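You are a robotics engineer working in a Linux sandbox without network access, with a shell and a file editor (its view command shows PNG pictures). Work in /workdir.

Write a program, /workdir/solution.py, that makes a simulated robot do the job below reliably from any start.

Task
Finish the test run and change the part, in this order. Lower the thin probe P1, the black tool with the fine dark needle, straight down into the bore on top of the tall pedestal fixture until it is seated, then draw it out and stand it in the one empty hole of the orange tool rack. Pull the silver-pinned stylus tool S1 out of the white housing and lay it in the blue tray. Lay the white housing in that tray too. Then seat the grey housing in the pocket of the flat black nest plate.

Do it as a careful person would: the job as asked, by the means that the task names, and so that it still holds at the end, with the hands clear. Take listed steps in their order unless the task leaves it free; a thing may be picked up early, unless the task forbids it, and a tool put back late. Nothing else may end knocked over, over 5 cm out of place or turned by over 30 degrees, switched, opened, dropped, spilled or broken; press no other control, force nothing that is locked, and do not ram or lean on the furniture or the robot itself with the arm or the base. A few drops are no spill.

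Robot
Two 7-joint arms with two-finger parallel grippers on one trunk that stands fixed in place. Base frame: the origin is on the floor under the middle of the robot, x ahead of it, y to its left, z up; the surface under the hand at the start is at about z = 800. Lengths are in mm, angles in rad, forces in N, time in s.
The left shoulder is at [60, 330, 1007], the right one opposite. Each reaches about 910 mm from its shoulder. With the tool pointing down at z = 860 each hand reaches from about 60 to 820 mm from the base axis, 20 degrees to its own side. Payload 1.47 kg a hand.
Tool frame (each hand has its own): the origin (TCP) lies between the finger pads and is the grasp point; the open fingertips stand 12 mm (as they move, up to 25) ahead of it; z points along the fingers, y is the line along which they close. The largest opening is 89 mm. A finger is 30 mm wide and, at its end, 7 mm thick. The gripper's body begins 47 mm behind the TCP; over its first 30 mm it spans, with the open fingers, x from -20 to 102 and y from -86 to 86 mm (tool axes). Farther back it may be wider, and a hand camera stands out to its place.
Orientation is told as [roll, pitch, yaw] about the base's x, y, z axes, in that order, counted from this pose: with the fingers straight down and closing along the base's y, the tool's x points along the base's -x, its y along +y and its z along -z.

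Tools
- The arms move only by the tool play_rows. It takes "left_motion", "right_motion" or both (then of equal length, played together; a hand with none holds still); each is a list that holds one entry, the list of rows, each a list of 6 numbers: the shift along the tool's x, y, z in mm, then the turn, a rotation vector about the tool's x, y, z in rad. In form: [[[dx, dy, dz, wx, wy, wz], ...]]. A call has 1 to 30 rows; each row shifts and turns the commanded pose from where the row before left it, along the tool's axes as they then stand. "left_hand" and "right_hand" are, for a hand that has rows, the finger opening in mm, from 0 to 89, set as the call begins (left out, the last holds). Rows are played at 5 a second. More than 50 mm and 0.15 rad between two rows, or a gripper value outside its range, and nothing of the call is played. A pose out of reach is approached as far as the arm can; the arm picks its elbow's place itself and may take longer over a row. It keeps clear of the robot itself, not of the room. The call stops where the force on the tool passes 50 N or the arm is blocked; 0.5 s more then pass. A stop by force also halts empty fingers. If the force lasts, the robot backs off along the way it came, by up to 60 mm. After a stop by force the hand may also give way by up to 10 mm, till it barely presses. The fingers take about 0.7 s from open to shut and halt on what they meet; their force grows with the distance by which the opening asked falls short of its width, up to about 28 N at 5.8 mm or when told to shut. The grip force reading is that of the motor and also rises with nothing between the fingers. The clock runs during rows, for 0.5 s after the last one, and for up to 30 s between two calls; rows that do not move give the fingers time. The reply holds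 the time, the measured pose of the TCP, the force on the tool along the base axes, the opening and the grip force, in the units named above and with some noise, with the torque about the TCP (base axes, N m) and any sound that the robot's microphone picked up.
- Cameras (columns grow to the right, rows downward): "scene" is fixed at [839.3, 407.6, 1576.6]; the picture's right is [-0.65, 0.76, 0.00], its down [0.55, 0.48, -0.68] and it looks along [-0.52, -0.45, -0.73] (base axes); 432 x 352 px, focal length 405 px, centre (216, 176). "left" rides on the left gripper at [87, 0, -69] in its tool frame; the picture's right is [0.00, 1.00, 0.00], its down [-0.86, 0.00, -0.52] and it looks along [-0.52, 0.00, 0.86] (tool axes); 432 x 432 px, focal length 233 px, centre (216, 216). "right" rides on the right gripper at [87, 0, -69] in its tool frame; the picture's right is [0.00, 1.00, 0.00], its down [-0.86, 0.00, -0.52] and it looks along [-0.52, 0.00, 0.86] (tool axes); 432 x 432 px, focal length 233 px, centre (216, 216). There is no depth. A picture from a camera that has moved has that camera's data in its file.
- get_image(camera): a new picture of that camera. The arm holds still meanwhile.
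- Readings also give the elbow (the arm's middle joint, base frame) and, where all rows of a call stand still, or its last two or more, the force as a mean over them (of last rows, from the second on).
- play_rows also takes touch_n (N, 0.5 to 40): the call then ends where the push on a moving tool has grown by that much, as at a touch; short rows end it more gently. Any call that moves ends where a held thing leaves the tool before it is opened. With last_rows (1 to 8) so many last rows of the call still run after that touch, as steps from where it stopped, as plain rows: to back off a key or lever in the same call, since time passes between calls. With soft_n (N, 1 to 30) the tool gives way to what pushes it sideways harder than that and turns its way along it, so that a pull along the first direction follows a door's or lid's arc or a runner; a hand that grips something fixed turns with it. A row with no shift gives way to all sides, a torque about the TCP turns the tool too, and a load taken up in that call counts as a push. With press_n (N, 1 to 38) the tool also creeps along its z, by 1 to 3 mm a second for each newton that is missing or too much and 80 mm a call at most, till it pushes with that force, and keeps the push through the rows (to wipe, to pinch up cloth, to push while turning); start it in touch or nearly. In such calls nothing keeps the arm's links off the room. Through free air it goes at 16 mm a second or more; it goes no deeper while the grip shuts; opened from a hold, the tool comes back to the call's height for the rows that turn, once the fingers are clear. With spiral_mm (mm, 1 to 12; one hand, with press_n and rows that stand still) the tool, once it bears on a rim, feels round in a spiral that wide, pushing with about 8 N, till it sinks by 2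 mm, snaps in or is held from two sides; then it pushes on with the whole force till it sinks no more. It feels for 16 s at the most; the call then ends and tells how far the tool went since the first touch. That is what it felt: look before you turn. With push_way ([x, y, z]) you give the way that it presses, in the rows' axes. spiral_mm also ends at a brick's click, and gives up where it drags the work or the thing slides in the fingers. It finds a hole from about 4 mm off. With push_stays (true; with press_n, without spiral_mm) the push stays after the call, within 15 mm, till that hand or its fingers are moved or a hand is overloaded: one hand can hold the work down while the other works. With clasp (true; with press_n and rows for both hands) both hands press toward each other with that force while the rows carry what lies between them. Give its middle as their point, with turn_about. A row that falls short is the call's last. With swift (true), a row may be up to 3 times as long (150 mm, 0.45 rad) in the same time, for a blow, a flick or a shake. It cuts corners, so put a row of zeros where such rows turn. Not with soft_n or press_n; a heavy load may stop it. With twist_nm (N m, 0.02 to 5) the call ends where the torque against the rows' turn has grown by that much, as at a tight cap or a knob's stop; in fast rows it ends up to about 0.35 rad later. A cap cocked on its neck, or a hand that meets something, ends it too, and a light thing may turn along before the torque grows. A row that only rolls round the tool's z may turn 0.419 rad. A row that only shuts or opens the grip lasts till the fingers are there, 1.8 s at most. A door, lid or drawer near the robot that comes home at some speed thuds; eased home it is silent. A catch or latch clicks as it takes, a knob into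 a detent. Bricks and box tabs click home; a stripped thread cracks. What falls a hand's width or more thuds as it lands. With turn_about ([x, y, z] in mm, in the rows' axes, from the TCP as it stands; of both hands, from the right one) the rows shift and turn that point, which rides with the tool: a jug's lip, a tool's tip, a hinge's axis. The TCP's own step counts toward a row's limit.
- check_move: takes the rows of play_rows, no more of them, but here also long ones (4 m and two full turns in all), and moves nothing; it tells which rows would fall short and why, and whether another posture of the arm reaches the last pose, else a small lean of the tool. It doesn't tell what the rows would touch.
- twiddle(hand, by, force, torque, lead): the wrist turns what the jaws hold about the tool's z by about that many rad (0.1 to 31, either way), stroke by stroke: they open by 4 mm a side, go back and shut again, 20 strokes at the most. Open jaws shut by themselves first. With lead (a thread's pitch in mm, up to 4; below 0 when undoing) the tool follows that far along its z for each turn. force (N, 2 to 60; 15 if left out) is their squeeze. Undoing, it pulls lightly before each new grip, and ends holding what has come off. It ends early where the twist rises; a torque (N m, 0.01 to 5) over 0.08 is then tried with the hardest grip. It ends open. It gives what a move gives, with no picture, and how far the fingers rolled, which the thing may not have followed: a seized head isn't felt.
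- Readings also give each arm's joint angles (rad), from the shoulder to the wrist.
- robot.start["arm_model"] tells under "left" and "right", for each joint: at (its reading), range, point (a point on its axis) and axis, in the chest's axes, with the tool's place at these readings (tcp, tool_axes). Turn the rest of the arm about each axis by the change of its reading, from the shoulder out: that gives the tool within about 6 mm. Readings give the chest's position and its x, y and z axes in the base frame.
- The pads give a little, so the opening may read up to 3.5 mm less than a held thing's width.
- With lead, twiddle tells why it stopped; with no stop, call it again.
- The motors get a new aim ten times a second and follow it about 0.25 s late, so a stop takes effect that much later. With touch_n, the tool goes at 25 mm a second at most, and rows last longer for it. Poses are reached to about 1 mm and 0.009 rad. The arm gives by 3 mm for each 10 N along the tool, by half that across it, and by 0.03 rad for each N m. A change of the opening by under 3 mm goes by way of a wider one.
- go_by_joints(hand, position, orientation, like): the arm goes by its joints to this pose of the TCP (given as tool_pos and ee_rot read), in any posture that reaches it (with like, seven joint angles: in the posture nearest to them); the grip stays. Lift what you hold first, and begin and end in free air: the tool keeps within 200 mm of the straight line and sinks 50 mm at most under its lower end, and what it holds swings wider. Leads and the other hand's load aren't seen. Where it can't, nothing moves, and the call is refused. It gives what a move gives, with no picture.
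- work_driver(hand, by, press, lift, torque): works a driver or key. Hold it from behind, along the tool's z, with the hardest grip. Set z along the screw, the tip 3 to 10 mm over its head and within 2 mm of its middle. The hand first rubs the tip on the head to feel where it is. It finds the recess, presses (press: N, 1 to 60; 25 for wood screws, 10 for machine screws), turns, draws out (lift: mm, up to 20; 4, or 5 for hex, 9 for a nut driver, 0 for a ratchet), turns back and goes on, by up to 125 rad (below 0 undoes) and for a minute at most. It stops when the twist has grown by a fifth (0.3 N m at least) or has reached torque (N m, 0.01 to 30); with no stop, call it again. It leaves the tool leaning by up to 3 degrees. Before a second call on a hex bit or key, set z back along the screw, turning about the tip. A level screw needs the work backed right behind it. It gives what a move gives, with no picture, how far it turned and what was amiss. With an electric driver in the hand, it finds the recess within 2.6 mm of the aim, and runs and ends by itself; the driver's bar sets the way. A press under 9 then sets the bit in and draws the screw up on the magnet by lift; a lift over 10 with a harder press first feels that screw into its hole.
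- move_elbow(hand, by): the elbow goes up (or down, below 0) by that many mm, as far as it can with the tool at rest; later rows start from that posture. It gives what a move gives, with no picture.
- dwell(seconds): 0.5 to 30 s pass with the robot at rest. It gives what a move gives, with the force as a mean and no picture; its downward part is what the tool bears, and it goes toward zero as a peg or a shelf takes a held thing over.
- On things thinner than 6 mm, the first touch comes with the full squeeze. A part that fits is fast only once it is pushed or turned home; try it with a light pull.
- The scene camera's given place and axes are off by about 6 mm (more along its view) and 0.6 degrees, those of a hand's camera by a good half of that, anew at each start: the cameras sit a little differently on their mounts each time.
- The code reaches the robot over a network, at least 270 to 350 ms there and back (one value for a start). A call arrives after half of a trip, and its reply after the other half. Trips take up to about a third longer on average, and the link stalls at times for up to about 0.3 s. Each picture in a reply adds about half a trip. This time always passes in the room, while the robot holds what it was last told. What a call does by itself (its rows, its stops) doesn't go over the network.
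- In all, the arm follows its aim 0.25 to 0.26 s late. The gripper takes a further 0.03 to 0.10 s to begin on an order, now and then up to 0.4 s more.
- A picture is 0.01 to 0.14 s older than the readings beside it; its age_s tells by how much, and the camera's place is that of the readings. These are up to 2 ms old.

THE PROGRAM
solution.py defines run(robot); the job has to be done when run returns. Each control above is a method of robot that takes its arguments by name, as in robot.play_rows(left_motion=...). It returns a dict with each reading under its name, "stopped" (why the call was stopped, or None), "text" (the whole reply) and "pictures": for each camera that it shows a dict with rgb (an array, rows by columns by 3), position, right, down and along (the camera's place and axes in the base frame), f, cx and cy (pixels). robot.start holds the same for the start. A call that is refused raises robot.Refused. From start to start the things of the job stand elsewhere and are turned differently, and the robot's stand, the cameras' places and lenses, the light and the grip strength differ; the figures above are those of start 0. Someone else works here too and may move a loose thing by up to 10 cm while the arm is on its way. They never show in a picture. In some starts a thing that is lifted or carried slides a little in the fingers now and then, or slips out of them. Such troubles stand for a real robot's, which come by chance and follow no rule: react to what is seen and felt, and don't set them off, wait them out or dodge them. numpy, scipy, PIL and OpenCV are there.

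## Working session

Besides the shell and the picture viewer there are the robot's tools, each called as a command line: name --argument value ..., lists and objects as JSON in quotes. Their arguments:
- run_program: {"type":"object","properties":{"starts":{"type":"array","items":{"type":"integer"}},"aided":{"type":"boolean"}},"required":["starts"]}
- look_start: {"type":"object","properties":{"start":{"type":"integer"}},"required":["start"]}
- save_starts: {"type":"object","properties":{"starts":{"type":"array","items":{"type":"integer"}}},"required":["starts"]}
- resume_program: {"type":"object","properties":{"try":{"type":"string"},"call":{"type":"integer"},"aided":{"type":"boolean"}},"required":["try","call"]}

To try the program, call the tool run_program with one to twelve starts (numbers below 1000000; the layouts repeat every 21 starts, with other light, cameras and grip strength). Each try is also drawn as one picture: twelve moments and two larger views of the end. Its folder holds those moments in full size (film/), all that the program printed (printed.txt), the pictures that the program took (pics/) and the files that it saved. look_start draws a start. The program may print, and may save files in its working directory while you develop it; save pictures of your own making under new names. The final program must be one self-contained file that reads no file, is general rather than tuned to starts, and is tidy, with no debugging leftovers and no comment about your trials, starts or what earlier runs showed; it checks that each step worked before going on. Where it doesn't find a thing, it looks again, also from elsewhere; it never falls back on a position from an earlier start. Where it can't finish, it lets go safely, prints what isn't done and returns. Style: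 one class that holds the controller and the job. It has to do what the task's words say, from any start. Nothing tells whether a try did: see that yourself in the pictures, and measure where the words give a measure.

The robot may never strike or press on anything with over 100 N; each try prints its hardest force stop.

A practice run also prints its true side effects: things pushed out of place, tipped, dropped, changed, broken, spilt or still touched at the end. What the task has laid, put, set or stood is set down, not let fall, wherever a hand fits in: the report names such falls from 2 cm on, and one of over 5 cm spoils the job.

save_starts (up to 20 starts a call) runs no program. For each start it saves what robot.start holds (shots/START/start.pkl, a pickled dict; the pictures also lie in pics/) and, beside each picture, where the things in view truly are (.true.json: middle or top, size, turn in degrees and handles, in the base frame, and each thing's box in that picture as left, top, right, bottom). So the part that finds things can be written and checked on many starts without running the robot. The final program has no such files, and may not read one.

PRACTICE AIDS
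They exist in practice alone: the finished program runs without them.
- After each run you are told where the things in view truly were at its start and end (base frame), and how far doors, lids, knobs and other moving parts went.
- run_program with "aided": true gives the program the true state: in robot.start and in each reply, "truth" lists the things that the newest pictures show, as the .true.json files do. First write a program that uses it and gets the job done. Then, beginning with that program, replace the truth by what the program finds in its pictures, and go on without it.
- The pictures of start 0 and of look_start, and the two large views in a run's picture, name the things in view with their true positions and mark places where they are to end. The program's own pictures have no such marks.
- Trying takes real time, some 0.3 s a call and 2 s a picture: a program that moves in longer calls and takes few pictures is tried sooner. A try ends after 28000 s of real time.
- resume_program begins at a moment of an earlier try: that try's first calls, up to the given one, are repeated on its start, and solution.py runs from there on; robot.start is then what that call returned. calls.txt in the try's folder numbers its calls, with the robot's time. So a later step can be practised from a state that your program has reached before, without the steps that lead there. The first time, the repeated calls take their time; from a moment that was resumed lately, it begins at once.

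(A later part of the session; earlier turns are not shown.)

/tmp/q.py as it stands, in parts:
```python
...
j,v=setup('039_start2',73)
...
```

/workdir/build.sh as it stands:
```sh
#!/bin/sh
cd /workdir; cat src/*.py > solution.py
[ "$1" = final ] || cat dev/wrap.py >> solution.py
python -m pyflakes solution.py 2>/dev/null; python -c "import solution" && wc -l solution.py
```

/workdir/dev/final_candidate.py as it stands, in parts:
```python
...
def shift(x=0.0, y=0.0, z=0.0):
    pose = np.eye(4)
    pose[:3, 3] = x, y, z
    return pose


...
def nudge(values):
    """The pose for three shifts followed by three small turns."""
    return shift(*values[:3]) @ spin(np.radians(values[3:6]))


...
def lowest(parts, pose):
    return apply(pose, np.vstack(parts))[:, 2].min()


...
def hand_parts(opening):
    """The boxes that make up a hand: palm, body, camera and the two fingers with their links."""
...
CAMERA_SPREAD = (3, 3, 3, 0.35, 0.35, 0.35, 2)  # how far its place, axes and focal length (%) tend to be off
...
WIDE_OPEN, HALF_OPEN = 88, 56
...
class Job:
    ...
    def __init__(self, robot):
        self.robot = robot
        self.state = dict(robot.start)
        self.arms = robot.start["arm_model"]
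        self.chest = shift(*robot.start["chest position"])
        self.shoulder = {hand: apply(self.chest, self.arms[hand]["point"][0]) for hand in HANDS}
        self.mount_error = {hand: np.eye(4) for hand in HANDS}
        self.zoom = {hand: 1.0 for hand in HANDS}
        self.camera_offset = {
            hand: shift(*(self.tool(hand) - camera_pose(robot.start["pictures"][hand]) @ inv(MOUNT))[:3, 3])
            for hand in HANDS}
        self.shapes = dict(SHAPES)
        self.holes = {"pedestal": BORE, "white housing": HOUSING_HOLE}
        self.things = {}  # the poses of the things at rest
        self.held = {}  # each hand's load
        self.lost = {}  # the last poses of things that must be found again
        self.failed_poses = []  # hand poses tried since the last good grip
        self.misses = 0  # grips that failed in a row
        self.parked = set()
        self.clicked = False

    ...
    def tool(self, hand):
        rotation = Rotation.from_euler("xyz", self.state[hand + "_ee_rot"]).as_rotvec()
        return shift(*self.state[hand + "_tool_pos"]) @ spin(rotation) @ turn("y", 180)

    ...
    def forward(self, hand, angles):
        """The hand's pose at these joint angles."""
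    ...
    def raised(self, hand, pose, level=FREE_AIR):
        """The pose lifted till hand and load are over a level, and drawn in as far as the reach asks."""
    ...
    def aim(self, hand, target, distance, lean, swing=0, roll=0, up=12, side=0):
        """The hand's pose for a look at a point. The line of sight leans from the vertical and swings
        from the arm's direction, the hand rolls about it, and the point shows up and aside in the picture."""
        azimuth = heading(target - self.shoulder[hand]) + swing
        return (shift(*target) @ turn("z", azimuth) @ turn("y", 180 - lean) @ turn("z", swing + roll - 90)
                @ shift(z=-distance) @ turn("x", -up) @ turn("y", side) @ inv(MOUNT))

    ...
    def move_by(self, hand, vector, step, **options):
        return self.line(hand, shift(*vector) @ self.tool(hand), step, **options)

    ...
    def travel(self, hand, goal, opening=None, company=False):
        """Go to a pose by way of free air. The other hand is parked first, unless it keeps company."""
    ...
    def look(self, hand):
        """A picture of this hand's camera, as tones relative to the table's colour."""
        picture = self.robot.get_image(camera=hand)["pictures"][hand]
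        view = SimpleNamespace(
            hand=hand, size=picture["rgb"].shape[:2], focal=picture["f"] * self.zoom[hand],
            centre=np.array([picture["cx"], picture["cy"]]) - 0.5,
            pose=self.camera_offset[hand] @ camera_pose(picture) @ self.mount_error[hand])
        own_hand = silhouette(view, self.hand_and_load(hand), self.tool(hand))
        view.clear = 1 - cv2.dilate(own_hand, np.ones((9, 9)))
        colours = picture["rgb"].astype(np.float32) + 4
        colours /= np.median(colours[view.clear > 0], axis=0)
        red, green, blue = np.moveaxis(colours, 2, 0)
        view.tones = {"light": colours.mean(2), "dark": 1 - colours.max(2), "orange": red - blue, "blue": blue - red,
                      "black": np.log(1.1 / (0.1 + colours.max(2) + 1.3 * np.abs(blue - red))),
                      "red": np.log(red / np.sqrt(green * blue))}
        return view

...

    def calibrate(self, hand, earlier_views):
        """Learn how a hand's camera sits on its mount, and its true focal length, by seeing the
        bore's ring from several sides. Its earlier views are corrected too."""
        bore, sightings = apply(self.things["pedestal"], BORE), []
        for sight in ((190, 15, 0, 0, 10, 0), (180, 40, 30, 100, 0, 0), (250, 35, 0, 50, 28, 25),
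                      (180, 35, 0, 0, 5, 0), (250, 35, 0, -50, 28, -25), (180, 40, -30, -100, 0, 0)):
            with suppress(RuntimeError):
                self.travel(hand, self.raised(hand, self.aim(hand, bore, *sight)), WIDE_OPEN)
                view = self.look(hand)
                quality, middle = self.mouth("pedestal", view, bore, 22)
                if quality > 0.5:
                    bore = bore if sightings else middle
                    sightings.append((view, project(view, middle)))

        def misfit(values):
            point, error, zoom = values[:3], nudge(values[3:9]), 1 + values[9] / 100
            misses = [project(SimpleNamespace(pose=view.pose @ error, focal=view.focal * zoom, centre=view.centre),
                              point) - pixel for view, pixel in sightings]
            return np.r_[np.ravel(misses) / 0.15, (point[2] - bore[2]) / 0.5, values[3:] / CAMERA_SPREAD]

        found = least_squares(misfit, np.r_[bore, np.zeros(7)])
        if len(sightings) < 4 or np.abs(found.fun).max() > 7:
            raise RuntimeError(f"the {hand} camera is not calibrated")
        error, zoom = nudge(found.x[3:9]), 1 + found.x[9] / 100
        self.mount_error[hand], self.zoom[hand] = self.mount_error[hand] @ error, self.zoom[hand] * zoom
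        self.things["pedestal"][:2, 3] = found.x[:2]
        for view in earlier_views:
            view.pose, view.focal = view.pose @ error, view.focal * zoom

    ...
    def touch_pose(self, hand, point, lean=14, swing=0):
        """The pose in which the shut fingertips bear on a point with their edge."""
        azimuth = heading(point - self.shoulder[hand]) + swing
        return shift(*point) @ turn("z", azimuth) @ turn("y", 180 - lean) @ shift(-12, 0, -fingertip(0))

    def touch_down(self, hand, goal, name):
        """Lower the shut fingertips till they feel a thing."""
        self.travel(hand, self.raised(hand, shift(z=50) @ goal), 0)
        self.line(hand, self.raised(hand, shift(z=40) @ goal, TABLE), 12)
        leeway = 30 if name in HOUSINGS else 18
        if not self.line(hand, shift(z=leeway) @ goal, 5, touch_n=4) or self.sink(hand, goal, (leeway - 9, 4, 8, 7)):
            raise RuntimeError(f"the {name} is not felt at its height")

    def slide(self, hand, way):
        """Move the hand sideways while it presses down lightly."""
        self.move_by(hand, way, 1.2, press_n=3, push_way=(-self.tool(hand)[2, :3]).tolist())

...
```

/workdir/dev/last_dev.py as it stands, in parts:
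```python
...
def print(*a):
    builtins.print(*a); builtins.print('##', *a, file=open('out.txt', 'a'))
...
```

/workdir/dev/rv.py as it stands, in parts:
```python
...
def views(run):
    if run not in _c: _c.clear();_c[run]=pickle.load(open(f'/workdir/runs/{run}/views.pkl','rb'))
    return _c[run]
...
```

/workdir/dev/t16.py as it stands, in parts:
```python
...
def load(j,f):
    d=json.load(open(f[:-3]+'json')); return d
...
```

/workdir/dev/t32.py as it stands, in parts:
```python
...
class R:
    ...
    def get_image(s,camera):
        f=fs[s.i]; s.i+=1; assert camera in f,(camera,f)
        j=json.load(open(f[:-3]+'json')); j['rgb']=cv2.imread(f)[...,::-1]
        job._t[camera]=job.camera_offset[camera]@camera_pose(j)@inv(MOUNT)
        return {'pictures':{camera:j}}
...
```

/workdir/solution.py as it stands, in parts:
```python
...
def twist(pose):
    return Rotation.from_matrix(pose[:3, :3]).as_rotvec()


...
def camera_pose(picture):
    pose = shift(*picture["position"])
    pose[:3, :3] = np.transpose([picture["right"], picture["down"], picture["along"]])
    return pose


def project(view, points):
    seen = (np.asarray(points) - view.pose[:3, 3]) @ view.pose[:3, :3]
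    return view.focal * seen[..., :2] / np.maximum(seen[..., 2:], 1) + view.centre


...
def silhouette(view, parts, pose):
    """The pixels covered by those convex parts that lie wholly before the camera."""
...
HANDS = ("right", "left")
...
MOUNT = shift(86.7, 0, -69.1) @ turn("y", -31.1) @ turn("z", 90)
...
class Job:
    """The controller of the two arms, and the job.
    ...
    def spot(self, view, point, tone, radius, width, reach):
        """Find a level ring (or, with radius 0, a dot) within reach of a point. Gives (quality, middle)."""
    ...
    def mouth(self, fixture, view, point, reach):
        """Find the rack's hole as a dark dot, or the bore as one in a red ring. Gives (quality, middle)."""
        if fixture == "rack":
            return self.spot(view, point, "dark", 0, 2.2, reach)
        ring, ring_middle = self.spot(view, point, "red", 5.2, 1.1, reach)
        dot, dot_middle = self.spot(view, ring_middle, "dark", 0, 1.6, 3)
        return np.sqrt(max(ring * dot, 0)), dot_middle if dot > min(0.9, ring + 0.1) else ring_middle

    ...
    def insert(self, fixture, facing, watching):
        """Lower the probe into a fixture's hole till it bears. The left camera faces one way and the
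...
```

```bash
cd /workdir && cat > dev/t33.py <<'EOF'
import sys; sys.path.insert(0,'/workdir')
import cv2, numpy as np, json, pickle, glob, re
from multiprocessing import Pool
from solution import *
np.set_printoptions(suppress=True, precision=2, linewidth=200)
job=Job.__new__(Job)
def view(rgb,pose,f,parts,tool):
    v=SimpleNamespace(size=rgb.shape[:2],focal=f,centre=np.array([215.5,215.5]),pose=pose)
    clear=1-cv2.dilate(silhouette(v,parts,tool),np.ones((9,9)))
    c=rgb.astype(np.float32)+4; c/=np.median(c[clear>0],axis=0); r,g,b=np.moveaxis(c,2,0)
    v.tones={'dark':1-c.max(2),'red':np.log(r/np.sqrt(g*b))}
    return v
def work(d):
    V=pickle.load(open(d+'/views.pkl','rb')); fs=sorted(glob.glob(d+'/pics/*.json'))[3:]
    ped=next(v['things']['pedestal'] for v in V if 'rack' in v['things'])
    bore=np.array([min((647,697),key=lambda x:abs(x-ped[0,3])),min((41,91,141),key=lambda x:abs(x-ped[1,3])),882.])+(-0.3,0.2,0)
    hole=bore+(-246.7,162.8,-42)
    out={}
    for h in HANDS:
        i=next(i for i,v in enumerate(V) if v['hand']==h); j=json.load(open(fs[i]))
        raw=lambda k: camera_pose(json.load(open(fs[k])))
        o=dict(off=V[i]['pose'][:3,3]-j['position'],f=j['f'],cal=[],rack=[],bore=bore,hole=hole)
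        for k,v in enumerate(V[:len(fs)]):
            if v['hand']!=h: continue
            if set(v['things'])=={'pedestal'}: key,fx,p,r='cal','pedestal',bore,14
            elif v['held'].get('left',{}).get('name')=='probe' and norm((v['tool'][:2,3]-hole[:2]))<(30 if h=='left' else 140): key,fx,p,r='rack','rack',hole,6
            else: continue
            w=view(v['rgb'],v['pose'],v['f'],v['parts'],v['tool']); q,m=job.mouth(fx,w,p,r)
            rq,rm=job.spot(w,p,'red',5.2,1.1,r); dq,dm=job.spot(w,rm,'dark',0,1.6,3)
            if q>0.5: o[key].append(dict(raw=raw(k),tool=v['tool'],px=project(w,m),q=q,m=m,ring=project(w,rm),dot=project(w,dm),rq=rq,dq=dq))
        out[d[5:],h]=o
    return out
if __name__=='__main__':
    D={}
    with Pool(6) as p:
        for o in p.map(work,sorted(glob.glob('runs/04[1-4]_*')+glob.glob('runs/050_*'))): D.update(o)
    pickle.dump(D,open('dev/cal.pkl','wb'))
    e=[(norm(o['rack'][0]['m']-o['hole']),k,o['rack'][0]['m']-o['hole'],o['off']) for k,o in D.items() if o['rack']]
    print(len(e),np.quantile([x[0] for x in e],[.5,.9,1]))
    for x in sorted(e,key=lambda x:-x[0])[:8]: print(*x)
    o=D['050_start240','left']
    for c in o['cal']: print((c['tool']-c['raw']@inv(MOUNT))[:3,3], np.degrees(twist(inv(c['tool'])@c['raw']@inv(MOUNT))))
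EOF
nproc; time python dev/t33.py
```

```text
2
112 [0.45 0.89 1.65]
1.6492422502470532 ('041_start112', 'right') [0.4 1.6 0. ] [-1.55  0.81  1.43]
1.2165525060596307 ('043_start223', 'left') [-1.2 -0.2  0. ] [-1.55  0.24  1.52]
1.1999999999999886 ('044_start229', 'left') [ 0.  -1.2  0. ] [ 0.85 -0.65  0.53]
1.1661903789690717 ('043_start226', 'right') [-0.6 -1.   0. ] [-1.01  0.93 -1.64]
1.166190378969057 ('042_start208', 'right') [-1.  -0.6  0. ] [ 0.18  0.4  -1.09]
1.1313708498984922 ('043_start217', 'right') [-0.8 -0.8  0. ] [ 0.38  0.37 -1.65]
1.0198039027185546 ('042_start211', 'right') [-0.2  1.   0. ] [-2.05  0.24  0.83]
1.0000000000000226 ('042_start206', 'left') [ 0.6 -0.8  0. ] [ 0.79 -0.13  0.58]
[0.43 0.33 0.68] [ 0.08  0.02 -0.06]
[ 0.63 -0.22  1.08] [ 0.02 -0.08 -0.05]
[0.71 0.36 0.8 ] [ 0.07  0.01 -0.07]
[0.7  0.48 0.72] [ 0.14  0.   -0.06]
[0.54 0.44 0.67] [ 0.06 -0.05 -0.12]
[0.51 0.87 0.74] [-0.02  0.04 -0.11]
real	0m16.426s
user	0m28.090s
sys	0m3.206s
```

```bash
cd /workdir && cat > dev/t34.py <<'EOF'
import sys; sys.path.insert(0,'/workdir')
import pickle
from solution import *
np.set_printoptions(suppress=True, precision=2, linewidth=200)
D=pickle.load(open('dev/cal.pkl','rb'))
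off=np.array([o['off'] for o in D.values()])
later=np.array([np.mean([(c['tool']-c['raw']@inv(MOUNT))[:3,3] for c in o['cal']],0) for o in D.values()])
print('std',off.std(0),'max',np.abs(off).max(0),'start-later',(off-later).std(0),np.abs(off-later).max(0))
def solve(o,zs=0.5):
    def mis(v):
        e=nudge(v[3:9]); z=1+v[9]/100
        m=[project(SimpleNamespace(pose=shift(*o['off'])@c['raw']@e,focal=o['f']*z,centre=215.5),v[:3])-c['px'] for c in o['cal']]
        return np.r_[np.ravel(m)/.15,(v[2]-882)/zs,v[3:]/CAMERA_SPREAD]
    return least_squares(mis,np.r_[o['bore'],np.zeros(7)])
for zs in (0.5,5):
    S=[solve(o,zs) for o in D.values()]
    X=np.array([s.x for s in S]); X[:,:3]-=[o['bore'] for o in D.values()]
    print(zs,'mean',X.mean(0),'\n std',X.std(0),'\n max',np.abs(X).max(0),'res',np.quantile([np.abs(s.fun[:-8]).max() for s in S],[.5,.9,1]))
    print(' slope on off',[np.polyfit(off[:,i],X[:,i],1)[0].round(2) for i in range(3)])
EOF
python dev/t34.py; cp solution.py dev/final_candidate.py; cat src/00_head.py src/10_motion.py > solution.py; cat >> solution.py <<'EOF'

def run(robot):
    np.set_printoptions(suppress=True, precision=2)
    job = Job(robot); print(job.camera_offset)
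    for sight in ((190, 15, 0, 0, 10, 0), (180, 40, 30, 100, 0, 0), (180, 40, -30, -100, 0, 0)):
        job.travel('left', job.raised('left', job.aim('left', np.array([697, 41, 882.]), *sight)), WIDE_OPEN)
        r = robot.get_image(camera='left'); print(job.tool('left')[:3, 3], (job.tool('left') - camera_pose(r['pictures']['left']) @ inv(MOUNT))[:3, 3], (job.tool('left') - job.forward('left', np.array(job.state['left_joint angles'])))[:3, 3])
    for hand in HANDS:
        goal = job.touch_pose(hand, np.array([540, -20, 800.]), 4)
        job.touch_down(hand, goal, 'probe'); job.slide(hand, (1, 0, 0))
        print(hand, lowest(hand_parts(0), job.tool(hand)), job.state[hand + '_contact_force'])
        job.move_by(hand, (0, 0, 30), 5)
EOF
```

```text
std [0.68 0.52 0.96] max [2.05 1.19 1.89] start-later [0.25 0.21 0.2 ] [1.18 0.54 0.61]
0.5 mean [-0.19  0.09 -0.35  0.22  0.   -0.48 -0.05 -0.03  0.02 -0.26] 
 std [0.3  0.24 0.39 2.01 1.99 1.74 0.21 0.21 0.21 1.5 ] 
 max [1.46 0.65 1.84 5.09 5.72 4.55 0.61 0.57 0.49 3.38] res [1.24 2.02 2.83]
 slope on off [np.float64(0.22), np.float64(0.07), np.float64(0.13)]
5 mean [-0.13  0.1  -0.45  0.22 -0.07 -0.44 -0.07 -0.03  0.02 -0.28] 
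 std [0.34 0.25 0.51 2.02 1.99 1.75 0.21 0.21 0.21 1.49] 
 max [1.78 0.66 2.41 5.1  5.77 4.57 0.64 0.57 0.49 3.34] res [1.22 1.99 2.83]
 slope on off [np.float64(0.25), np.float64(0.07), np.float64(0.18)]
```

run_program --starts '[257]' --aided true

```text
start 257: the program crashed; ended at 27 s after 13 calls; force stops 0; side effects: none; picture: runs/054_start257/film.png
truly, at the start (base frame, mm): thin probe tool middle [647.0, -33.0, 810.0], turned -164.0 degrees; pedestal fixture bore top [697.0, 41.0, 850.0], turned -90.0 degrees; left tool rack hole top [450.0, 204.0, 804.0], turned -90.0 degrees; stylus tool middle [739.0, -144.0, 843.0], turned -84.0 degrees; blue parts tray top [450.0, -230.0, 803.0], turned -90.0 degrees; reader housing middle [734.0, -127.0, 814.0], turned -90.0 degrees; reader housing middle [259.0, -182.0, 807.0], turned 9.0 degrees; nest plate pocket top [734.0, -127.0, 807.0], turned -90.0 degrees; thick probe tool middle [450.0, 149.0, 837.0], turned -90.0 degrees; stylus tool middle [450.0, 96.0, 838.0], turned -90.0 degrees; tool rack middle [450.0, 150.0, 820.0], turned -90.0 degrees; parts tray middle [450.0, -230.0, 807.0], turned -90.0 degrees
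truly, at the end (base frame, mm): thin probe tool middle [647.0, -33.0, 810.0], turned -164.0 degrees; pedestal fixture bore top [697.0, 41.0, 850.0], turned -90.0 degrees; left tool rack hole top [450.0, 204.0, 804.0], turned -90.0 degrees; stylus tool middle [739.0, -144.0, 843.0], turned -84.0 degrees; blue parts tray top [450.0, -230.0, 803.0], turned -90.0 degrees; reader housing middle [734.0, -127.0, 814.0], turned -90.0 degrees; reader housing middle [259.0, -182.0, 807.0], turned 9.0 degrees; nest plate pocket top [734.0, -127.0, 807.0], turned -90.0 degrees; pedestal fixture middle [697.0, 41.0, 841.0], turned -90.0 degrees; stylus tool middle [450.0, 96.0, 838.0], turned -90.0 degrees; nest plate middle [734.0, -127.0, 805.0], turned -90.0 degrees; thick probe tool middle [450.0, 149.0, 837.0], turned -90.0 degrees; tool rack middle [450.0, 150.0, 820.0], turned -90.0 degrees; memory card middle [318.0, -640.0, 820.0], turned -90.0 degrees; memory card middle [290.0, -640.0, 820.0], turned -90.0 degrees; memory card middle [262.0, -640.0, 820.0], turned -90.0 degrees
truly, parts that move: slotted core turns from 0 (shut) to 90 (open) degrees: 0 at the start, 0 to 0 on the way, 0 at the end
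{'right': array([[ 1.  ,  0.  ,  0.  , -0.12],
       [ 0.  ,  1.  ,  0.  , -0.65],
       [ 0.  ,  0.  ,  1.  , -1.03],
       [ 0.  ,  0.  ,  0.  ,  1.  ]]), 'left': array([[ 1.  ,  0.  ,  0.  , -2.14],
       [ 0.  ,  1.  ,  0.  , -0.42],
       [ 0.  ,  0.  ,  1.  ,  4.14],
       [ 0.  ,  0.  ,  0.  ,  1.  ]])}
[626.   74.5 960.3] [-0.31 -0.55  4.76] [-0.23 -0.66 -0.08]
[663.9  66.5 955.6] [-2.72 -1.07  3.62] [ 0.33  0.1  -0.34]
[655.3  47.9 956.6] [-1.55  2.26  3.72] [-0.07  0.22 -0.29]
Traceback (most recent call last):
  File "solution.py", line 482, in run
    goal = job.touch_pose(hand, np.array([540, -20, 800.]), 4)
           ^^^^^^^^^^^^^^
AttributeError: 'Job' object has no attribute 'touch_pose'
```

```bash
cd /workdir && cp dev/final_candidate.py solution.py; cat > dev/t35.py <<'EOF'
import sys; sys.path.insert(0,'/workdir')
import pickle, glob, json
from solution import *
np.set_printoptions(suppress=True, precision=2, linewidth=200)
R=[]
for d in sorted(glob.glob('runs/04[1-4]_*')+glob.glob('runs/050_*')):
    V=pickle.load(open(d+'/views.pkl','rb')); fs=sorted(glob.glob(d+'/pics/*.json'))[3:]
    for h in HANDS:
        A,y,w=[],[],[]
        for v,f in zip(V,fs):
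            if v['hand']==h:
                raw=camera_pose(json.load(open(f)))
                A.append(np.hstack([np.eye(3),raw[:3,:3]])); y.append((v['tool']-raw@inv(MOUNT))[:3,3]); w.append(np.degrees(twist(inv(v['tool'])@raw@inv(MOUNT))))
        A,y=np.vstack(A),np.hstack(y); x=np.linalg.lstsq(A,y,rcond=None)[0]
        r=lambda M:(M@np.linalg.lstsq(M,y,rcond=None)[0]-y).std()
        R.append(np.r_[x,r(A),r(A[:,:3]),r(A[:,3:]),np.std(w,0),np.mean(w,0)])
R=np.array(R); print(R[:12]); print('mean',R.mean(0),'\nstd',R.std(0),'\nmax',np.abs(R).max(0))
for f in sorted(glob.glob('shots/*/start.pkl')):
    st=pickle.load(open(f,'rb')); j=Job(SimpleNamespace(start=st))
    if max(norm(j.camera_offset[h][:3,3]) for h in HANDS)>2: print(f,[j.camera_offset[h][:3,3] for h in HANDS],[np.degrees(twist(inv(j.tool(h))@camera_pose(st['pictures'][h])@inv(MOUNT))) for h in HANDS])
EOF
python dev/t35.py
```

```text
[[ 0.31  0.93 -1.21 -0.04 -0.21 -0.36  0.22  0.29  0.46  0.04  0.04  0.04 -0.01 -0.05  0.01]
 [ 0.56  0.41  0.97  0.03 -0.19  0.15  0.17  0.19  0.32  0.05  0.05  0.03  0.   -0.03 -0.  ]
 [ 0.66  0.18 -0.86  0.06 -0.19  0.3   0.25  0.27  0.39  0.08  0.1   0.06 -0.03 -0.03  0.08]
 [ 0.34 -0.14  0.74  0.05 -0.2  -0.17  0.19  0.23  0.34  0.07  0.08  0.04  0.02 -0.06  0.11]
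 [-0.15  0.88 -1.03 -0.12 -0.24 -2.92  0.21  1.    0.57  0.05  0.03  0.04  0.   -0.05 -0.02]
 [ 0.07  0.48  1.05 -0.15 -0.25  0.36  0.14  0.19  0.28  0.04  0.04  0.03  0.02 -0.04 -0.04]
 [ 0.06  0.69 -0.76  0.04 -0.25  0.23  0.2   0.23  0.41  0.06  0.06  0.03 -0.01 -0.03  0.01]
 [ 0.3   0.49  0.65  0.09 -0.1   0.17  0.14  0.15  0.25  0.05  0.05  0.04  0.   -0.01  0.04]
 [ 0.72  0.76 -1.05 -0.07 -0.24  0.31  0.18  0.21  0.4   0.08  0.09  0.05  0.02 -0.07 -0.02]
 [ 0.87  0.34  0.93 -0.04 -0.21  0.15  0.15  0.18  0.4   0.07  0.09  0.04 -0.   -0.07 -0.08]
 [ 0.98 -0.01 -1.05 -0.11 -0.21  0.22  0.2   0.23  0.51  0.09  0.07  0.04  0.03 -0.03 -0.02]
 [ 0.67 -0.38  1.09 -0.06 -0.09  0.33  0.13  0.16  0.54  0.07  0.06  0.05  0.02 -0.04 -0.04]]
mean [ 0.06  0.04 -0.03 -0.01 -0.18  0.13  0.19  0.24  0.42  0.06  0.06  0.04  0.   -0.04 -0.  ] 
std [0.56 0.5  0.95 0.08 0.16 0.46 0.03 0.1  0.1  0.02 0.02 0.01 0.02 0.02 0.05] 
max [1.03 1.03 1.38 0.19 1.01 2.92 0.26 1.   0.72 0.11 0.14 0.09 0.06 0.1  0.14]
shots/257/start.pkl [array([-0.12, -0.65, -1.03]), array([-2.14, -0.42,  4.14])] [array([ 0.02, -0.02,  0.01]), array([ 0.  , -0.04, -0.01])]
```

```bash
cd /workdir && cat > dev/t36.py <<'EOF'
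import sys; sys.path.insert(0,'/workdir')
import pickle, glob, json
from solution import *
np.set_printoptions(suppress=True, precision=2, linewidth=200)
D=pickle.load(open('dev/cal.pkl','rb'))
for (d,h),o in D.items():
    if 'all' in o: continue
    V=pickle.load(open('runs/'+d+'/views.pkl','rb')); fs=sorted(glob.glob('runs/'+d+'/pics/*.json'))[3:]
    o['all']=[dict(raw=camera_pose(json.load(open(f))),tool=v['tool']) for v,f in zip(V,fs) if v['hand']==h]
pickle.dump(D,open('dev/cal.pkl','wb'))
def split(vs,cols,atcam):
    A=np.vstack([np.hstack([np.eye(3),c['raw'][:3,cols]]) for c in vs])
    y=np.hstack([((c['tool']@MOUNT-c['raw']) if atcam else (c['tool']-c['raw']@inv(MOUNT)))[:3,3] for c in vs])
    return np.linalg.lstsq(A,y,rcond=None)[0][:3]
def err(o,off):
    def mis(v):
        e=nudge(v[3:9]); z=1+v[9]/100
        m=[project(SimpleNamespace(pose=shift(*off)@c['raw']@e,focal=o['f']*z,centre=215.5),v[:3])-c['px'] for c in o['cal']]
        return np.r_[np.ravel(m)/.15,(v[2]-882)/.5,v[3:]/CAMERA_SPREAD]
    x=least_squares(mis,np.r_[o['bore'],np.zeros(7)]).x
    c=o['rack'][0]; P=shift(*off)@c['raw']@nudge(x[3:9]); ray=P[:3,:3]@np.r_[(c['px']-215.5)/(o['f']*(1+x[9]/100)),1]
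    return np.r_[(P[:3,3]+ray*(840-P[2,3])/ray[2]-o['hole'])[:2],x[:3]-o['bore']]
for name,f in dict(start=lambda o:o['off'],none=lambda o:np.zeros(3),
    cal3=lambda o:split(o['all'][:2]+o['cal'],[0,1,2],0),cal3cam=lambda o:split(o['all'][:2]+o['cal'],[0,1,2],1),
    all3=lambda o:split(o['all'],[0,1,2],0)).items():
    E=np.array([err(o,f(o)) for o in D.values()]); n=norm(E[:,:2],axis=1)
    B=np.array([f(o)-split(o['all'],[0,1,2],0) for o in D.values()])
    print(name,np.quantile(n,[.5,.9,1]),'std',E.std(0),'mean R',E[::2].mean(0),'L',E[1::2].mean(0),'b',B.std(0),np.abs(B).max())
EOF
python dev/t36.py
```

```text
start [0.44 0.97 1.67] std [0.36 0.41 0.3  0.24 0.39] mean R [-0.25 -0.14 -0.19  0.12 -0.35] L [ 0.05 -0.27 -0.19  0.07 -0.34] b [0.27 0.17 0.43] 2.4514272105525112
none [0.93 1.59 2.68] std [0.65 0.78 0.6  0.54 0.7 ] mean R [ 0.45  0.49 -0.03  0.1   0.45] L [ 0.32 -0.55 -0.31  0.12 -0.86] b [0.56 0.5  0.95] 1.3839326216653494
cal3 [0.34 0.61 0.93] std [0.28 0.28 0.19 0.15 0.26] mean R [-0.1  -0.05 -0.11  0.12 -0.24] L [-0.04 -0.15 -0.15  0.08 -0.16] b [0.09 0.07 0.2 ] 0.48854050820273537
cal3cam [0.44 0.69 1.04] std [0.32 0.33 0.23 0.2  0.27] mean R [-0.11 -0.06 -0.11  0.12 -0.25] L [-0.04 -0.15 -0.15  0.07 -0.16] b [0.11 0.09 0.2 ] 0.49325918419950004
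all3 [0.32 0.57 0.76] std [0.24 0.24 0.2  0.16 0.23] mean R [-0.11 -0.11 -0.09  0.09 -0.29] L [-0.01 -0.16 -0.13  0.07 -0.17] b [0. 0. 0.] 0.0
```

```bash
cd /workdir && python - <<'EOF'
import sys
sys.path.insert(0,'dev'); from ed import sub
sub('''        self.mount_error = {hand: np.eye(4) for hand in HANDS}
        self.zoom = {hand: 1.0 for hand in HANDS}
        self.camera_offset = {
            hand: shift(*(self.tool(hand) - camera_pose(robot.start["pictures"][hand]) @ inv(MOUNT))[:3, 3])
            for hand in HANDS}
''','''        self.camera_offset = {hand: np.eye(4) for hand in HANDS}
        self.mount_error = {hand: np.eye(4) for hand in HANDS}
        self.zoom = {hand: 1.0 for hand in HANDS}
''')
sub('''        view = SimpleNamespace(
            hand=hand, size=picture["rgb"].shape[:2], focal=picture["f"] * self.zoom[hand],
            centre=np.array([picture["cx"], picture["cy"]]) - 0.5,
            pose=self.camera_offset[hand] @ camera_pose(picture) @ self.mount_error[hand])
''','''        given = self.camera_offset[hand] @ camera_pose(picture)
        view = SimpleNamespace(
            hand=hand, size=picture["rgb"].shape[:2], focal=picture["f"] * self.zoom[hand],
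            centre=np.array([picture["cx"], picture["cy"]]) - 0.5, pose=given @ self.mount_error[hand],
            mismatch=(self.tool(hand) - given @ inv(MOUNT))[:3, 3])
''')
sub('''    def calibrate(self, hand, earlier_views):
''','''    def align(self, hand, views):
        """Make the given places of a hand's camera agree with the hand's own readings. The part of
        the mismatch that turns with the hand is left, for it belongs to the mount."""
        axes = np.vstack([np.hstack([np.eye(3), view.pose[:3, :3]]) for view in views])
        offset = shift(*np.linalg.lstsq(axes, np.hstack([view.mismatch for view in views]), rcond=None)[0][:3])
        self.camera_offset[hand] = offset @ self.camera_offset[hand]
        for view in views:
            view.pose = offset @ view.pose

    def calibrate(self, hand, earlier_views):
''')
sub('''                    sightings.append((view, project(view, middle)))

''','''                    sightings.append((view, project(view, middle)))
        if len(sightings) < 4:
            raise RuntimeError(f"the {hand} camera does not see the bore's ring")
        self.align(hand, earlier_views + [view for view, _ in sightings])

''')
sub('''        if len(sightings) < 4 or np.abs(found.fun).max() > 7:
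''','''        if np.abs(found.fun).max() > 7:
''')
EOF
./build.sh
```

```text
1398 solution.py
```

run_program --starts '[257,113,262,263]'

```text
start 257: the program ran to its end; ended at 505 s after 280 calls; force stops 0; side effects: none; picture: runs/055_start257/film.png
truly, at the start (base frame, mm): thin probe tool middle [647.0, -33.0, 810.0], turned -164.0 degrees; pedestal fixture bore top [697.0, 41.0, 850.0], turned -90.0 degrees; left tool rack hole top [450.0, 204.0, 804.0], turned -90.0 degrees; stylus tool middle [739.0, -144.0, 843.0], turned -84.0 degrees; blue parts tray top [450.0, -230.0, 803.0], turned -90.0 degrees; reader housing middle [734.0, -127.0, 814.0], turned -90.0 degrees; reader housing middle [259.0, -182.0, 807.0], turned 9.0 degrees; nest plate pocket top [734.0, -127.0, 807.0], turned -90.0 degrees; thick probe tool middle [450.0, 149.0, 837.0], turned -90.0 degrees; stylus tool middle [450.0, 96.0, 838.0], turned -90.0 degrees; tool rack middle [450.0, 150.0, 820.0], turned -90.0 degrees; parts tray middle [450.0, -230.0, 807.0], turned -90.0 degrees
truly, at the end (base frame, mm): thin probe tool middle [451.0, 204.0, 837.0], turned -45.0 degrees; pedestal fixture bore top [696.0, 41.0, 850.0], turned -90.0 degrees; left tool rack hole top [450.0, 204.0, 804.0], turned -90.0 degrees; stylus tool middle [451.0, -273.0, 814.0], turned 180.0 degrees; blue parts tray top [450.0, -230.0, 803.0], turned -90.0 degrees; reader housing middle [449.0, -193.0, 811.0], turned -90.0 degrees; reader housing middle [735.0, -128.0, 814.0], turned 90.0 degrees; nest plate pocket top [734.0, -128.0, 807.0], turned -90.0 degrees; memory card middle [318.0, -640.0, 820.0], turned -90.0 degrees; memory card middle [290.0, -640.0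, 820.0], turned -90.0 degrees; memory card middle [262.0, -640.0, 820.0], turned -90.0 degrees; card stand middle [290.0, -640.0, 807.0], turned -90.0 degrees; parts tray middle [450.0, -230.0, 807.0], turned -90.0 degrees; thick probe tool middle [450.0, 149.0, 837.0], turned -90.0 degrees; check weight middle [310.0, 710.0, 835.0], turned -90.0 degrees; hex peg middle [460.0, 715.0, 834.0], turned -90.0 degrees
truly, parts that move: slotted core turns from 0 (shut) to 90 (open) degrees: 0 at the start, 0 to 0 on the way, 0 at the end
The job is done.

start 113: the program ran to its end; ended at 492 s after 272 calls; force stops 0; side effects: none; picture: runs/055_start113/film.png
truly, at the start (base frame, mm): thin probe tool middle [597.0, 67.0, 810.0], turned -164.0 degrees; pedestal fixture bore top [647.0, 141.0, 850.0], turned -90.0 degrees; left tool rack hole top [400.0, 304.0, 804.0], turned -90.0 degrees; stylus tool middle [689.0, -44.0, 843.0], turned -84.0 degrees; blue parts tray top [400.0, -130.0, 803.0], turned -90.0 degrees; reader housing middle [684.0, -28.0, 814.0], turned -90.0 degrees; reader housing middle [421.0, 61.0, 807.0], turned -154.0 degrees; nest plate pocket top [684.0, -28.0, 807.0], turned -90.0 degrees; stylus tool middle [400.0, 196.0, 838.0], turned -90.0 degrees; thick probe tool middle [400.0, 249.0, 837.0], turned -90.0 degrees; tool rack middle [400.0, 250.0, 820.0], turned -90.0 degrees; parts tray middle [400.0, -130.0, 807.0], turned -90.0 degrees; pedestal fixture middle [647.0, 141.0, 841.0], turned -90.0 degrees; key tool middle [700.0, 344.0, 850.0], turned -90.0 degrees; rotary fixture middle [700.0, 334.0, 820.0], turned -90.0 degrees; nest plate middle [684.0, -28.0, 805.0], turned -90.0 degrees
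truly, at the end (base frame, mm): thin probe tool middle [400.0, 305.0, 837.0], turned -45.0 degrees; pedestal fixture bore top [647.0, 141.0, 850.0], turned -90.0 degrees; left tool rack hole top [400.0, 304.0, 804.0], turned -90.0 degrees; stylus tool middle [400.0, -171.0, 814.0], turned 178.0 degrees; blue parts tray top [400.0, -130.0, 803.0], turned -90.0 degrees; reader housing middle [401.0, -93.0, 811.0], turned -90.0 degrees; reader housing middle [685.0, -27.0, 814.0], turned -90.0 degrees; nest plate pocket top [684.0, -28.0, 807.0], turned -90.0 degrees; memory card middle [268.0, -540.0, 820.0], turned -90.0 degrees; thick probe tool middle [400.0, 249.0, 837.0], turned -90.0 degrees; memory card middle [240.0, -540.0, 820.0], turned -90.0 degrees; memory card middle [212.0, -540.0, 820.0], turned -90.0 degrees; card stand middle [240.0, -540.0, 807.0], turned -90.0 degrees; tool rack middle [400.0, 250.0, 820.0], turned -90.0 degrees; stylus tool middle [400.0, 196.0, 838.0], turned -90.0 degrees; first block dowel pin middle [290.0, -650.0, 825.0], slid to 0.0 (shut 0.0, open 12.0)
truly, parts that move: slotted core turns from 0 (shut) to 90 (open) degrees: 0 at the start, 0 to 0 on the way, 0 at the end; scale power key slides from 0 (shut) to 1 (open) mm: -0 at the start, -0 to -0 on the way, -0 at the end; first block dowel pin slides from 0 (shut) to 12 (open) mm: 0 at the start, 0 to 0 on the way, 0 at the end
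The job is done.

start 262: the program ran to its end; ended at 510 s after 287 calls; force stops 0; side effects: none; picture: runs/055_start262/film.png
truly, at the start (base frame, mm): thin probe tool middle [597.0, 17.0, 810.0], turned -164.0 degrees; pedestal fixture bore top [647.0, 91.0, 850.0], turned -90.0 degrees; left tool rack hole top [400.0, 254.0, 804.0], turned -90.0 degrees; stylus tool middle [689.0, -94.0, 843.0], turned -84.0 degrees; blue parts tray top [400.0, -180.0, 803.0], turned -90.0 degrees; reader housing middle [684.0, -78.0, 814.0], turned -90.0 degrees; reader housing middle [408.0, 48.0, 807.0], turned -83.0 degrees; nest plate pocket top [684.0, -78.0, 807.0], turned -90.0 degrees; parts tray middle [400.0, -180.0, 807.0], turned -90.0 degrees; stylus tool middle [400.0, 146.0, 838.0], turned -90.0 degrees; thick probe tool middle [400.0, 199.0, 837.0], turned -90.0 degrees; tool rack middle [400.0, 200.0, 820.0], turned -90.0 degrees; nest plate middle [684.0, -78.0, 805.0], turned -90.0 degrees; pedestal fixture middle [647.0, 91.0, 841.0], turned -90.0 degrees
truly, at the end (base frame, mm): thin probe tool middle [400.0, 252.0, 837.0], turned -44.0 degrees; pedestal fixture bore top [645.0, 91.0, 850.0], turned -90.0 degrees; left tool rack hole top [401.0, 253.0, 804.0], turned -90.0 degrees; stylus tool middle [401.0, -224.0, 814.0], turned 180.0 degrees; blue parts tray top [401.0, -180.0, 803.0], turned -90.0 degrees; reader housing middle [400.0, -143.0, 811.0], turned -90.0 degrees; reader housing middle [684.0, -77.0, 814.0], turned -90.0 degrees; nest plate pocket top [684.0, -77.0, 807.0], turned -90.0 degrees; memory card middle [268.0, -590.0, 820.0], turned -90.0 degrees; memory card middle [240.0, -590.0, 820.0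], turned -90.0 degrees; thick probe tool middle [400.0, 198.0, 837.0], turned -90.0 degrees; memory card middle [212.0, -590.0, 820.0], turned -90.0 degrees; card stand middle [240.0, -590.0, 807.0], turned -90.0 degrees; tool rack middle [400.0, 199.0, 820.0], turned -90.0 degrees; stylus tool middle [400.0, 145.0, 838.0], turned -90.0 degrees; first block dowel pin middle [290.0, -700.0, 825.0], slid to 0.0 (shut 0.0, open 12.0)
truly, parts that move: slotted core turns from 0 (shut) to 90 (open) degrees: 0 at the start, 0 to 0 on the way, 0 at the end; first block dowel pin slides from 0 (shut) to 12 (open) mm: 0 at the start, 0 to 0 on the way, 0 at the end
The job is done.

start 263: the program ran to its end; ended at 741 s after 404 calls; force stops 0; side effects: none; picture: runs/055_start263/film.png
truly, at the start (base frame, mm): thin probe tool middle [597.0, -33.0, 810.0], turned -164.0 degrees; pedestal fixture bore top [647.0, 41.0, 850.0], turned -90.0 degrees; left tool rack hole top [400.0, 204.0, 804.0], turned -90.0 degrees; stylus tool middle [689.0, -144.0, 843.0], turned -84.0 degrees; blue parts tray top [400.0, -230.0, 803.0], turned -90.0 degrees; reader housing middle [684.0, -128.0, 814.0], turned -90.0 degrees; reader housing middle [286.0, 35.0, 807.0], turned -115.0 degrees; nest plate pocket top [684.0, -128.0, 807.0], turned -90.0 degrees; thick probe tool middle [400.0, 149.0, 837.0], turned -90.0 degrees; stylus tool middle [400.0, 96.0, 838.0], turned -90.0 degrees; parts tray middle [400.0, -230.0, 807.0], turned -90.0 degrees; tool rack middle [400.0, 150.0, 820.0], turned -90.0 degrees; pedestal fixture middle [647.0, 41.0, 841.0], turned -90.0 degrees; key tool middle [700.0, 244.0, 850.0], turned -90.0 degrees; nest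 plate middle [684.0, -128.0, 805.0], turned -90.0 degrees; rotary fixture middle [700.0, 234.0, 820.0], turned -90.0 degrees
truly, at the end (base frame, mm): thin probe tool middle [400.0, 204.0, 837.0], turned 136.0 degrees; pedestal fixture bore top [646.0, 41.0, 850.0], turned -90.0 degrees; left tool rack hole top [400.0, 204.0, 804.0], turned -90.0 degrees; stylus tool middle [400.0, -271.0, 814.0], turned -180.0 degrees; blue parts tray top [400.0, -230.0, 803.0], turned -90.0 degrees; reader housing middle [401.0, -193.0, 811.0], turned -90.0 degrees; reader housing middle [685.0, -128.0, 814.0], turned -90.0 degrees; nest plate pocket top [684.0, -128.0, 807.0], turned -90.0 degrees; memory card middle [268.0, -640.0, 820.0], turned -90.0 degrees; parts tray middle [400.0, -230.0, 807.0], turned -90.0 degrees; memory card middle [240.0, -640.0, 820.0], turned -90.0 degrees; memory card middle [212.0, -640.0, 820.0], turned -90.0 degrees; card stand middle [240.0, -640.0, 807.0], turned -90.0 degrees; thick probe tool middle [400.0, 149.0, 837.0], turned -90.0 degrees; hex peg middle [410.0, 715.0, 834.0], turned -90.0 degrees; check weight middle [260.0, 710.0, 835.0], turned -90.0 degrees
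truly, parts that move: slotted core turns from 0 (shut) to 90 (open) degrees: 0 at the start, 0 to 0 on the way, 0 at the end
While seating probe P1 in the pedestal's bore: the probe slipped out of the fingers
While seating probe P1 in the pedestal's bore: the probe slipped out of the fingers
While seating probe P1 in the pedestal's bore: the probe slipped out of the fingers
While laying the white housing in the tray: the white housing slipped out of the fingers
The job is done.
```

```bash
cd /workdir; for d in runs/$(ls runs | tail -1 | cut -c1-3)_*; do echo == $d; grep -h "calibrate\|sight_needle" $d/out.txt | sed 's/^ *//' | cut -c1-110; done
```

```text
== runs/055_start113
66 calibrate left -> None [ 1.6 -3.9 -0.5] zoom 1.000
109 calibrate right -> None [-1.6  0.2  2. ] zoom 1.013
205 sight_needle(pedestal [647.  140.9 882. ]) -> [646.6 141.3 882. ] G <-0.4 0.2 17.6|x89.9 z-2 t166.8> tip [
209 sight_needle(pedestal [646.6 141.3 882. ]) -> [646.2 141.3 882. ] G <0.3 0.7 16.9|x89.9 z-2 t167.4> tip [ 
253 sight_needle(rack [399.6 304.8 840. ]) -> [399.6 304.2 840. ] G <-0.4 0.2 17.3|x89.9 z-2 t167.0> tip [-0.2
257 sight_needle(rack [399.6 304.2 840. ]) -> [400. 304. 840.] G <-0.2 0.2 16.5|x89.9 z-2 t166.6> tip [ 0.2 -0
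== runs/055_start257
66 calibrate left -> None [ 2.  -3.7 -4.9] zoom 0.964
107 calibrate right -> None [-1.9 -0.7  1.9] zoom 1.010
207 sight_needle(pedestal [696.2  40.9 882. ]) -> [696.2  41.5 882. ] G <0.8 0.4 16.9|x89.9 z-1 t167.2> tip [-
211 sight_needle(pedestal [696.2  41.5 882. ]) -> [696.   41.3 882. ] G <0.9 0.3 16.7|x89.9 z-1 t167.1> tip [-
260 sight_needle(rack [449.7 206.7 840. ]) -> [450.1 203.9 840. ] G <-0.0 0.0 17.1|x90.0 z-1 t166.9> tip [-2.4
264 sight_needle(rack [450.1 203.9 840. ]) -> [449.7 203.9 840. ] G <-0.7 0.4 17.1|x89.9 z-1 t166.4> tip [-0.3
== runs/055_start262
66 calibrate left -> None [-0.7 -3.7  1.2] zoom 1.007
107 calibrate right -> None [-0.5 -3.6 -0.4] zoom 0.996
202 sight_needle(pedestal [647.   90.6 882. ]) -> [646.2  90.8 882. ] G <0.1 -0.7 16.2|x90.0 z1 t167.8> tip [-
206 sight_needle(pedestal [646.2  90.8 882. ]) -> [646.   90.8 882. ] G <-0.3 -0.3 15.8|x90.0 z1 t167.5> tip [
256 sight_needle(rack [400.3 253.9 840. ]) -> [400.5 253.1 840. ] G <-0.3 -0.3 16.3|x90.1 z2 t166.7> tip [ 0.2
260 sight_needle(rack [400.5 253.1 840. ]) -> [400.5 253.5 840. ] G <0.8 -0.6 16.4|x90.1 z2 t168.9> tip [-0.2 
== runs/055_start263
69 calibrate left -> None [-0.6 -0.2 -2.3] zoom 0.979
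111 calibrate right -> None [1.  0.  3.6] zoom 1.022
411 sight_needle(pedestal [647.1  39.3 882. ]) -> [646.3  41.1 882. ] G <-2.2 0.0 19.8|x90.0 z0 t167.3> tip [ 
414 sight_needle(pedestal [646.3  41.1 882. ]) -> [646.3  41.1 882. ] G <-1.7 -0.2 19.5|x90.0 z0 t167.4> tip [
461 sight_needle(rack [399.6 205.  840. ]) -> [399.8 203.8 840. ] G <-2.0 0.0 19.8|x90.0 z-0 t167.8> tip [-0.9
465 sight_needle(rack [399.8 203.8 840. ]) -> [399.6 203.8 840. ] G <-1.8 0.2 19.0|x90.0 z0 t167.9> tip [-0.3 
```

```bash
cd /workdir && ./build.sh final && awk 'length>120' solution.py; cp solution.py dev/final_candidate.py; md5sum solution.py
```

```text
1322 solution.py
7836fc974eadc47c52f3374a988cdab4  solution.py
```

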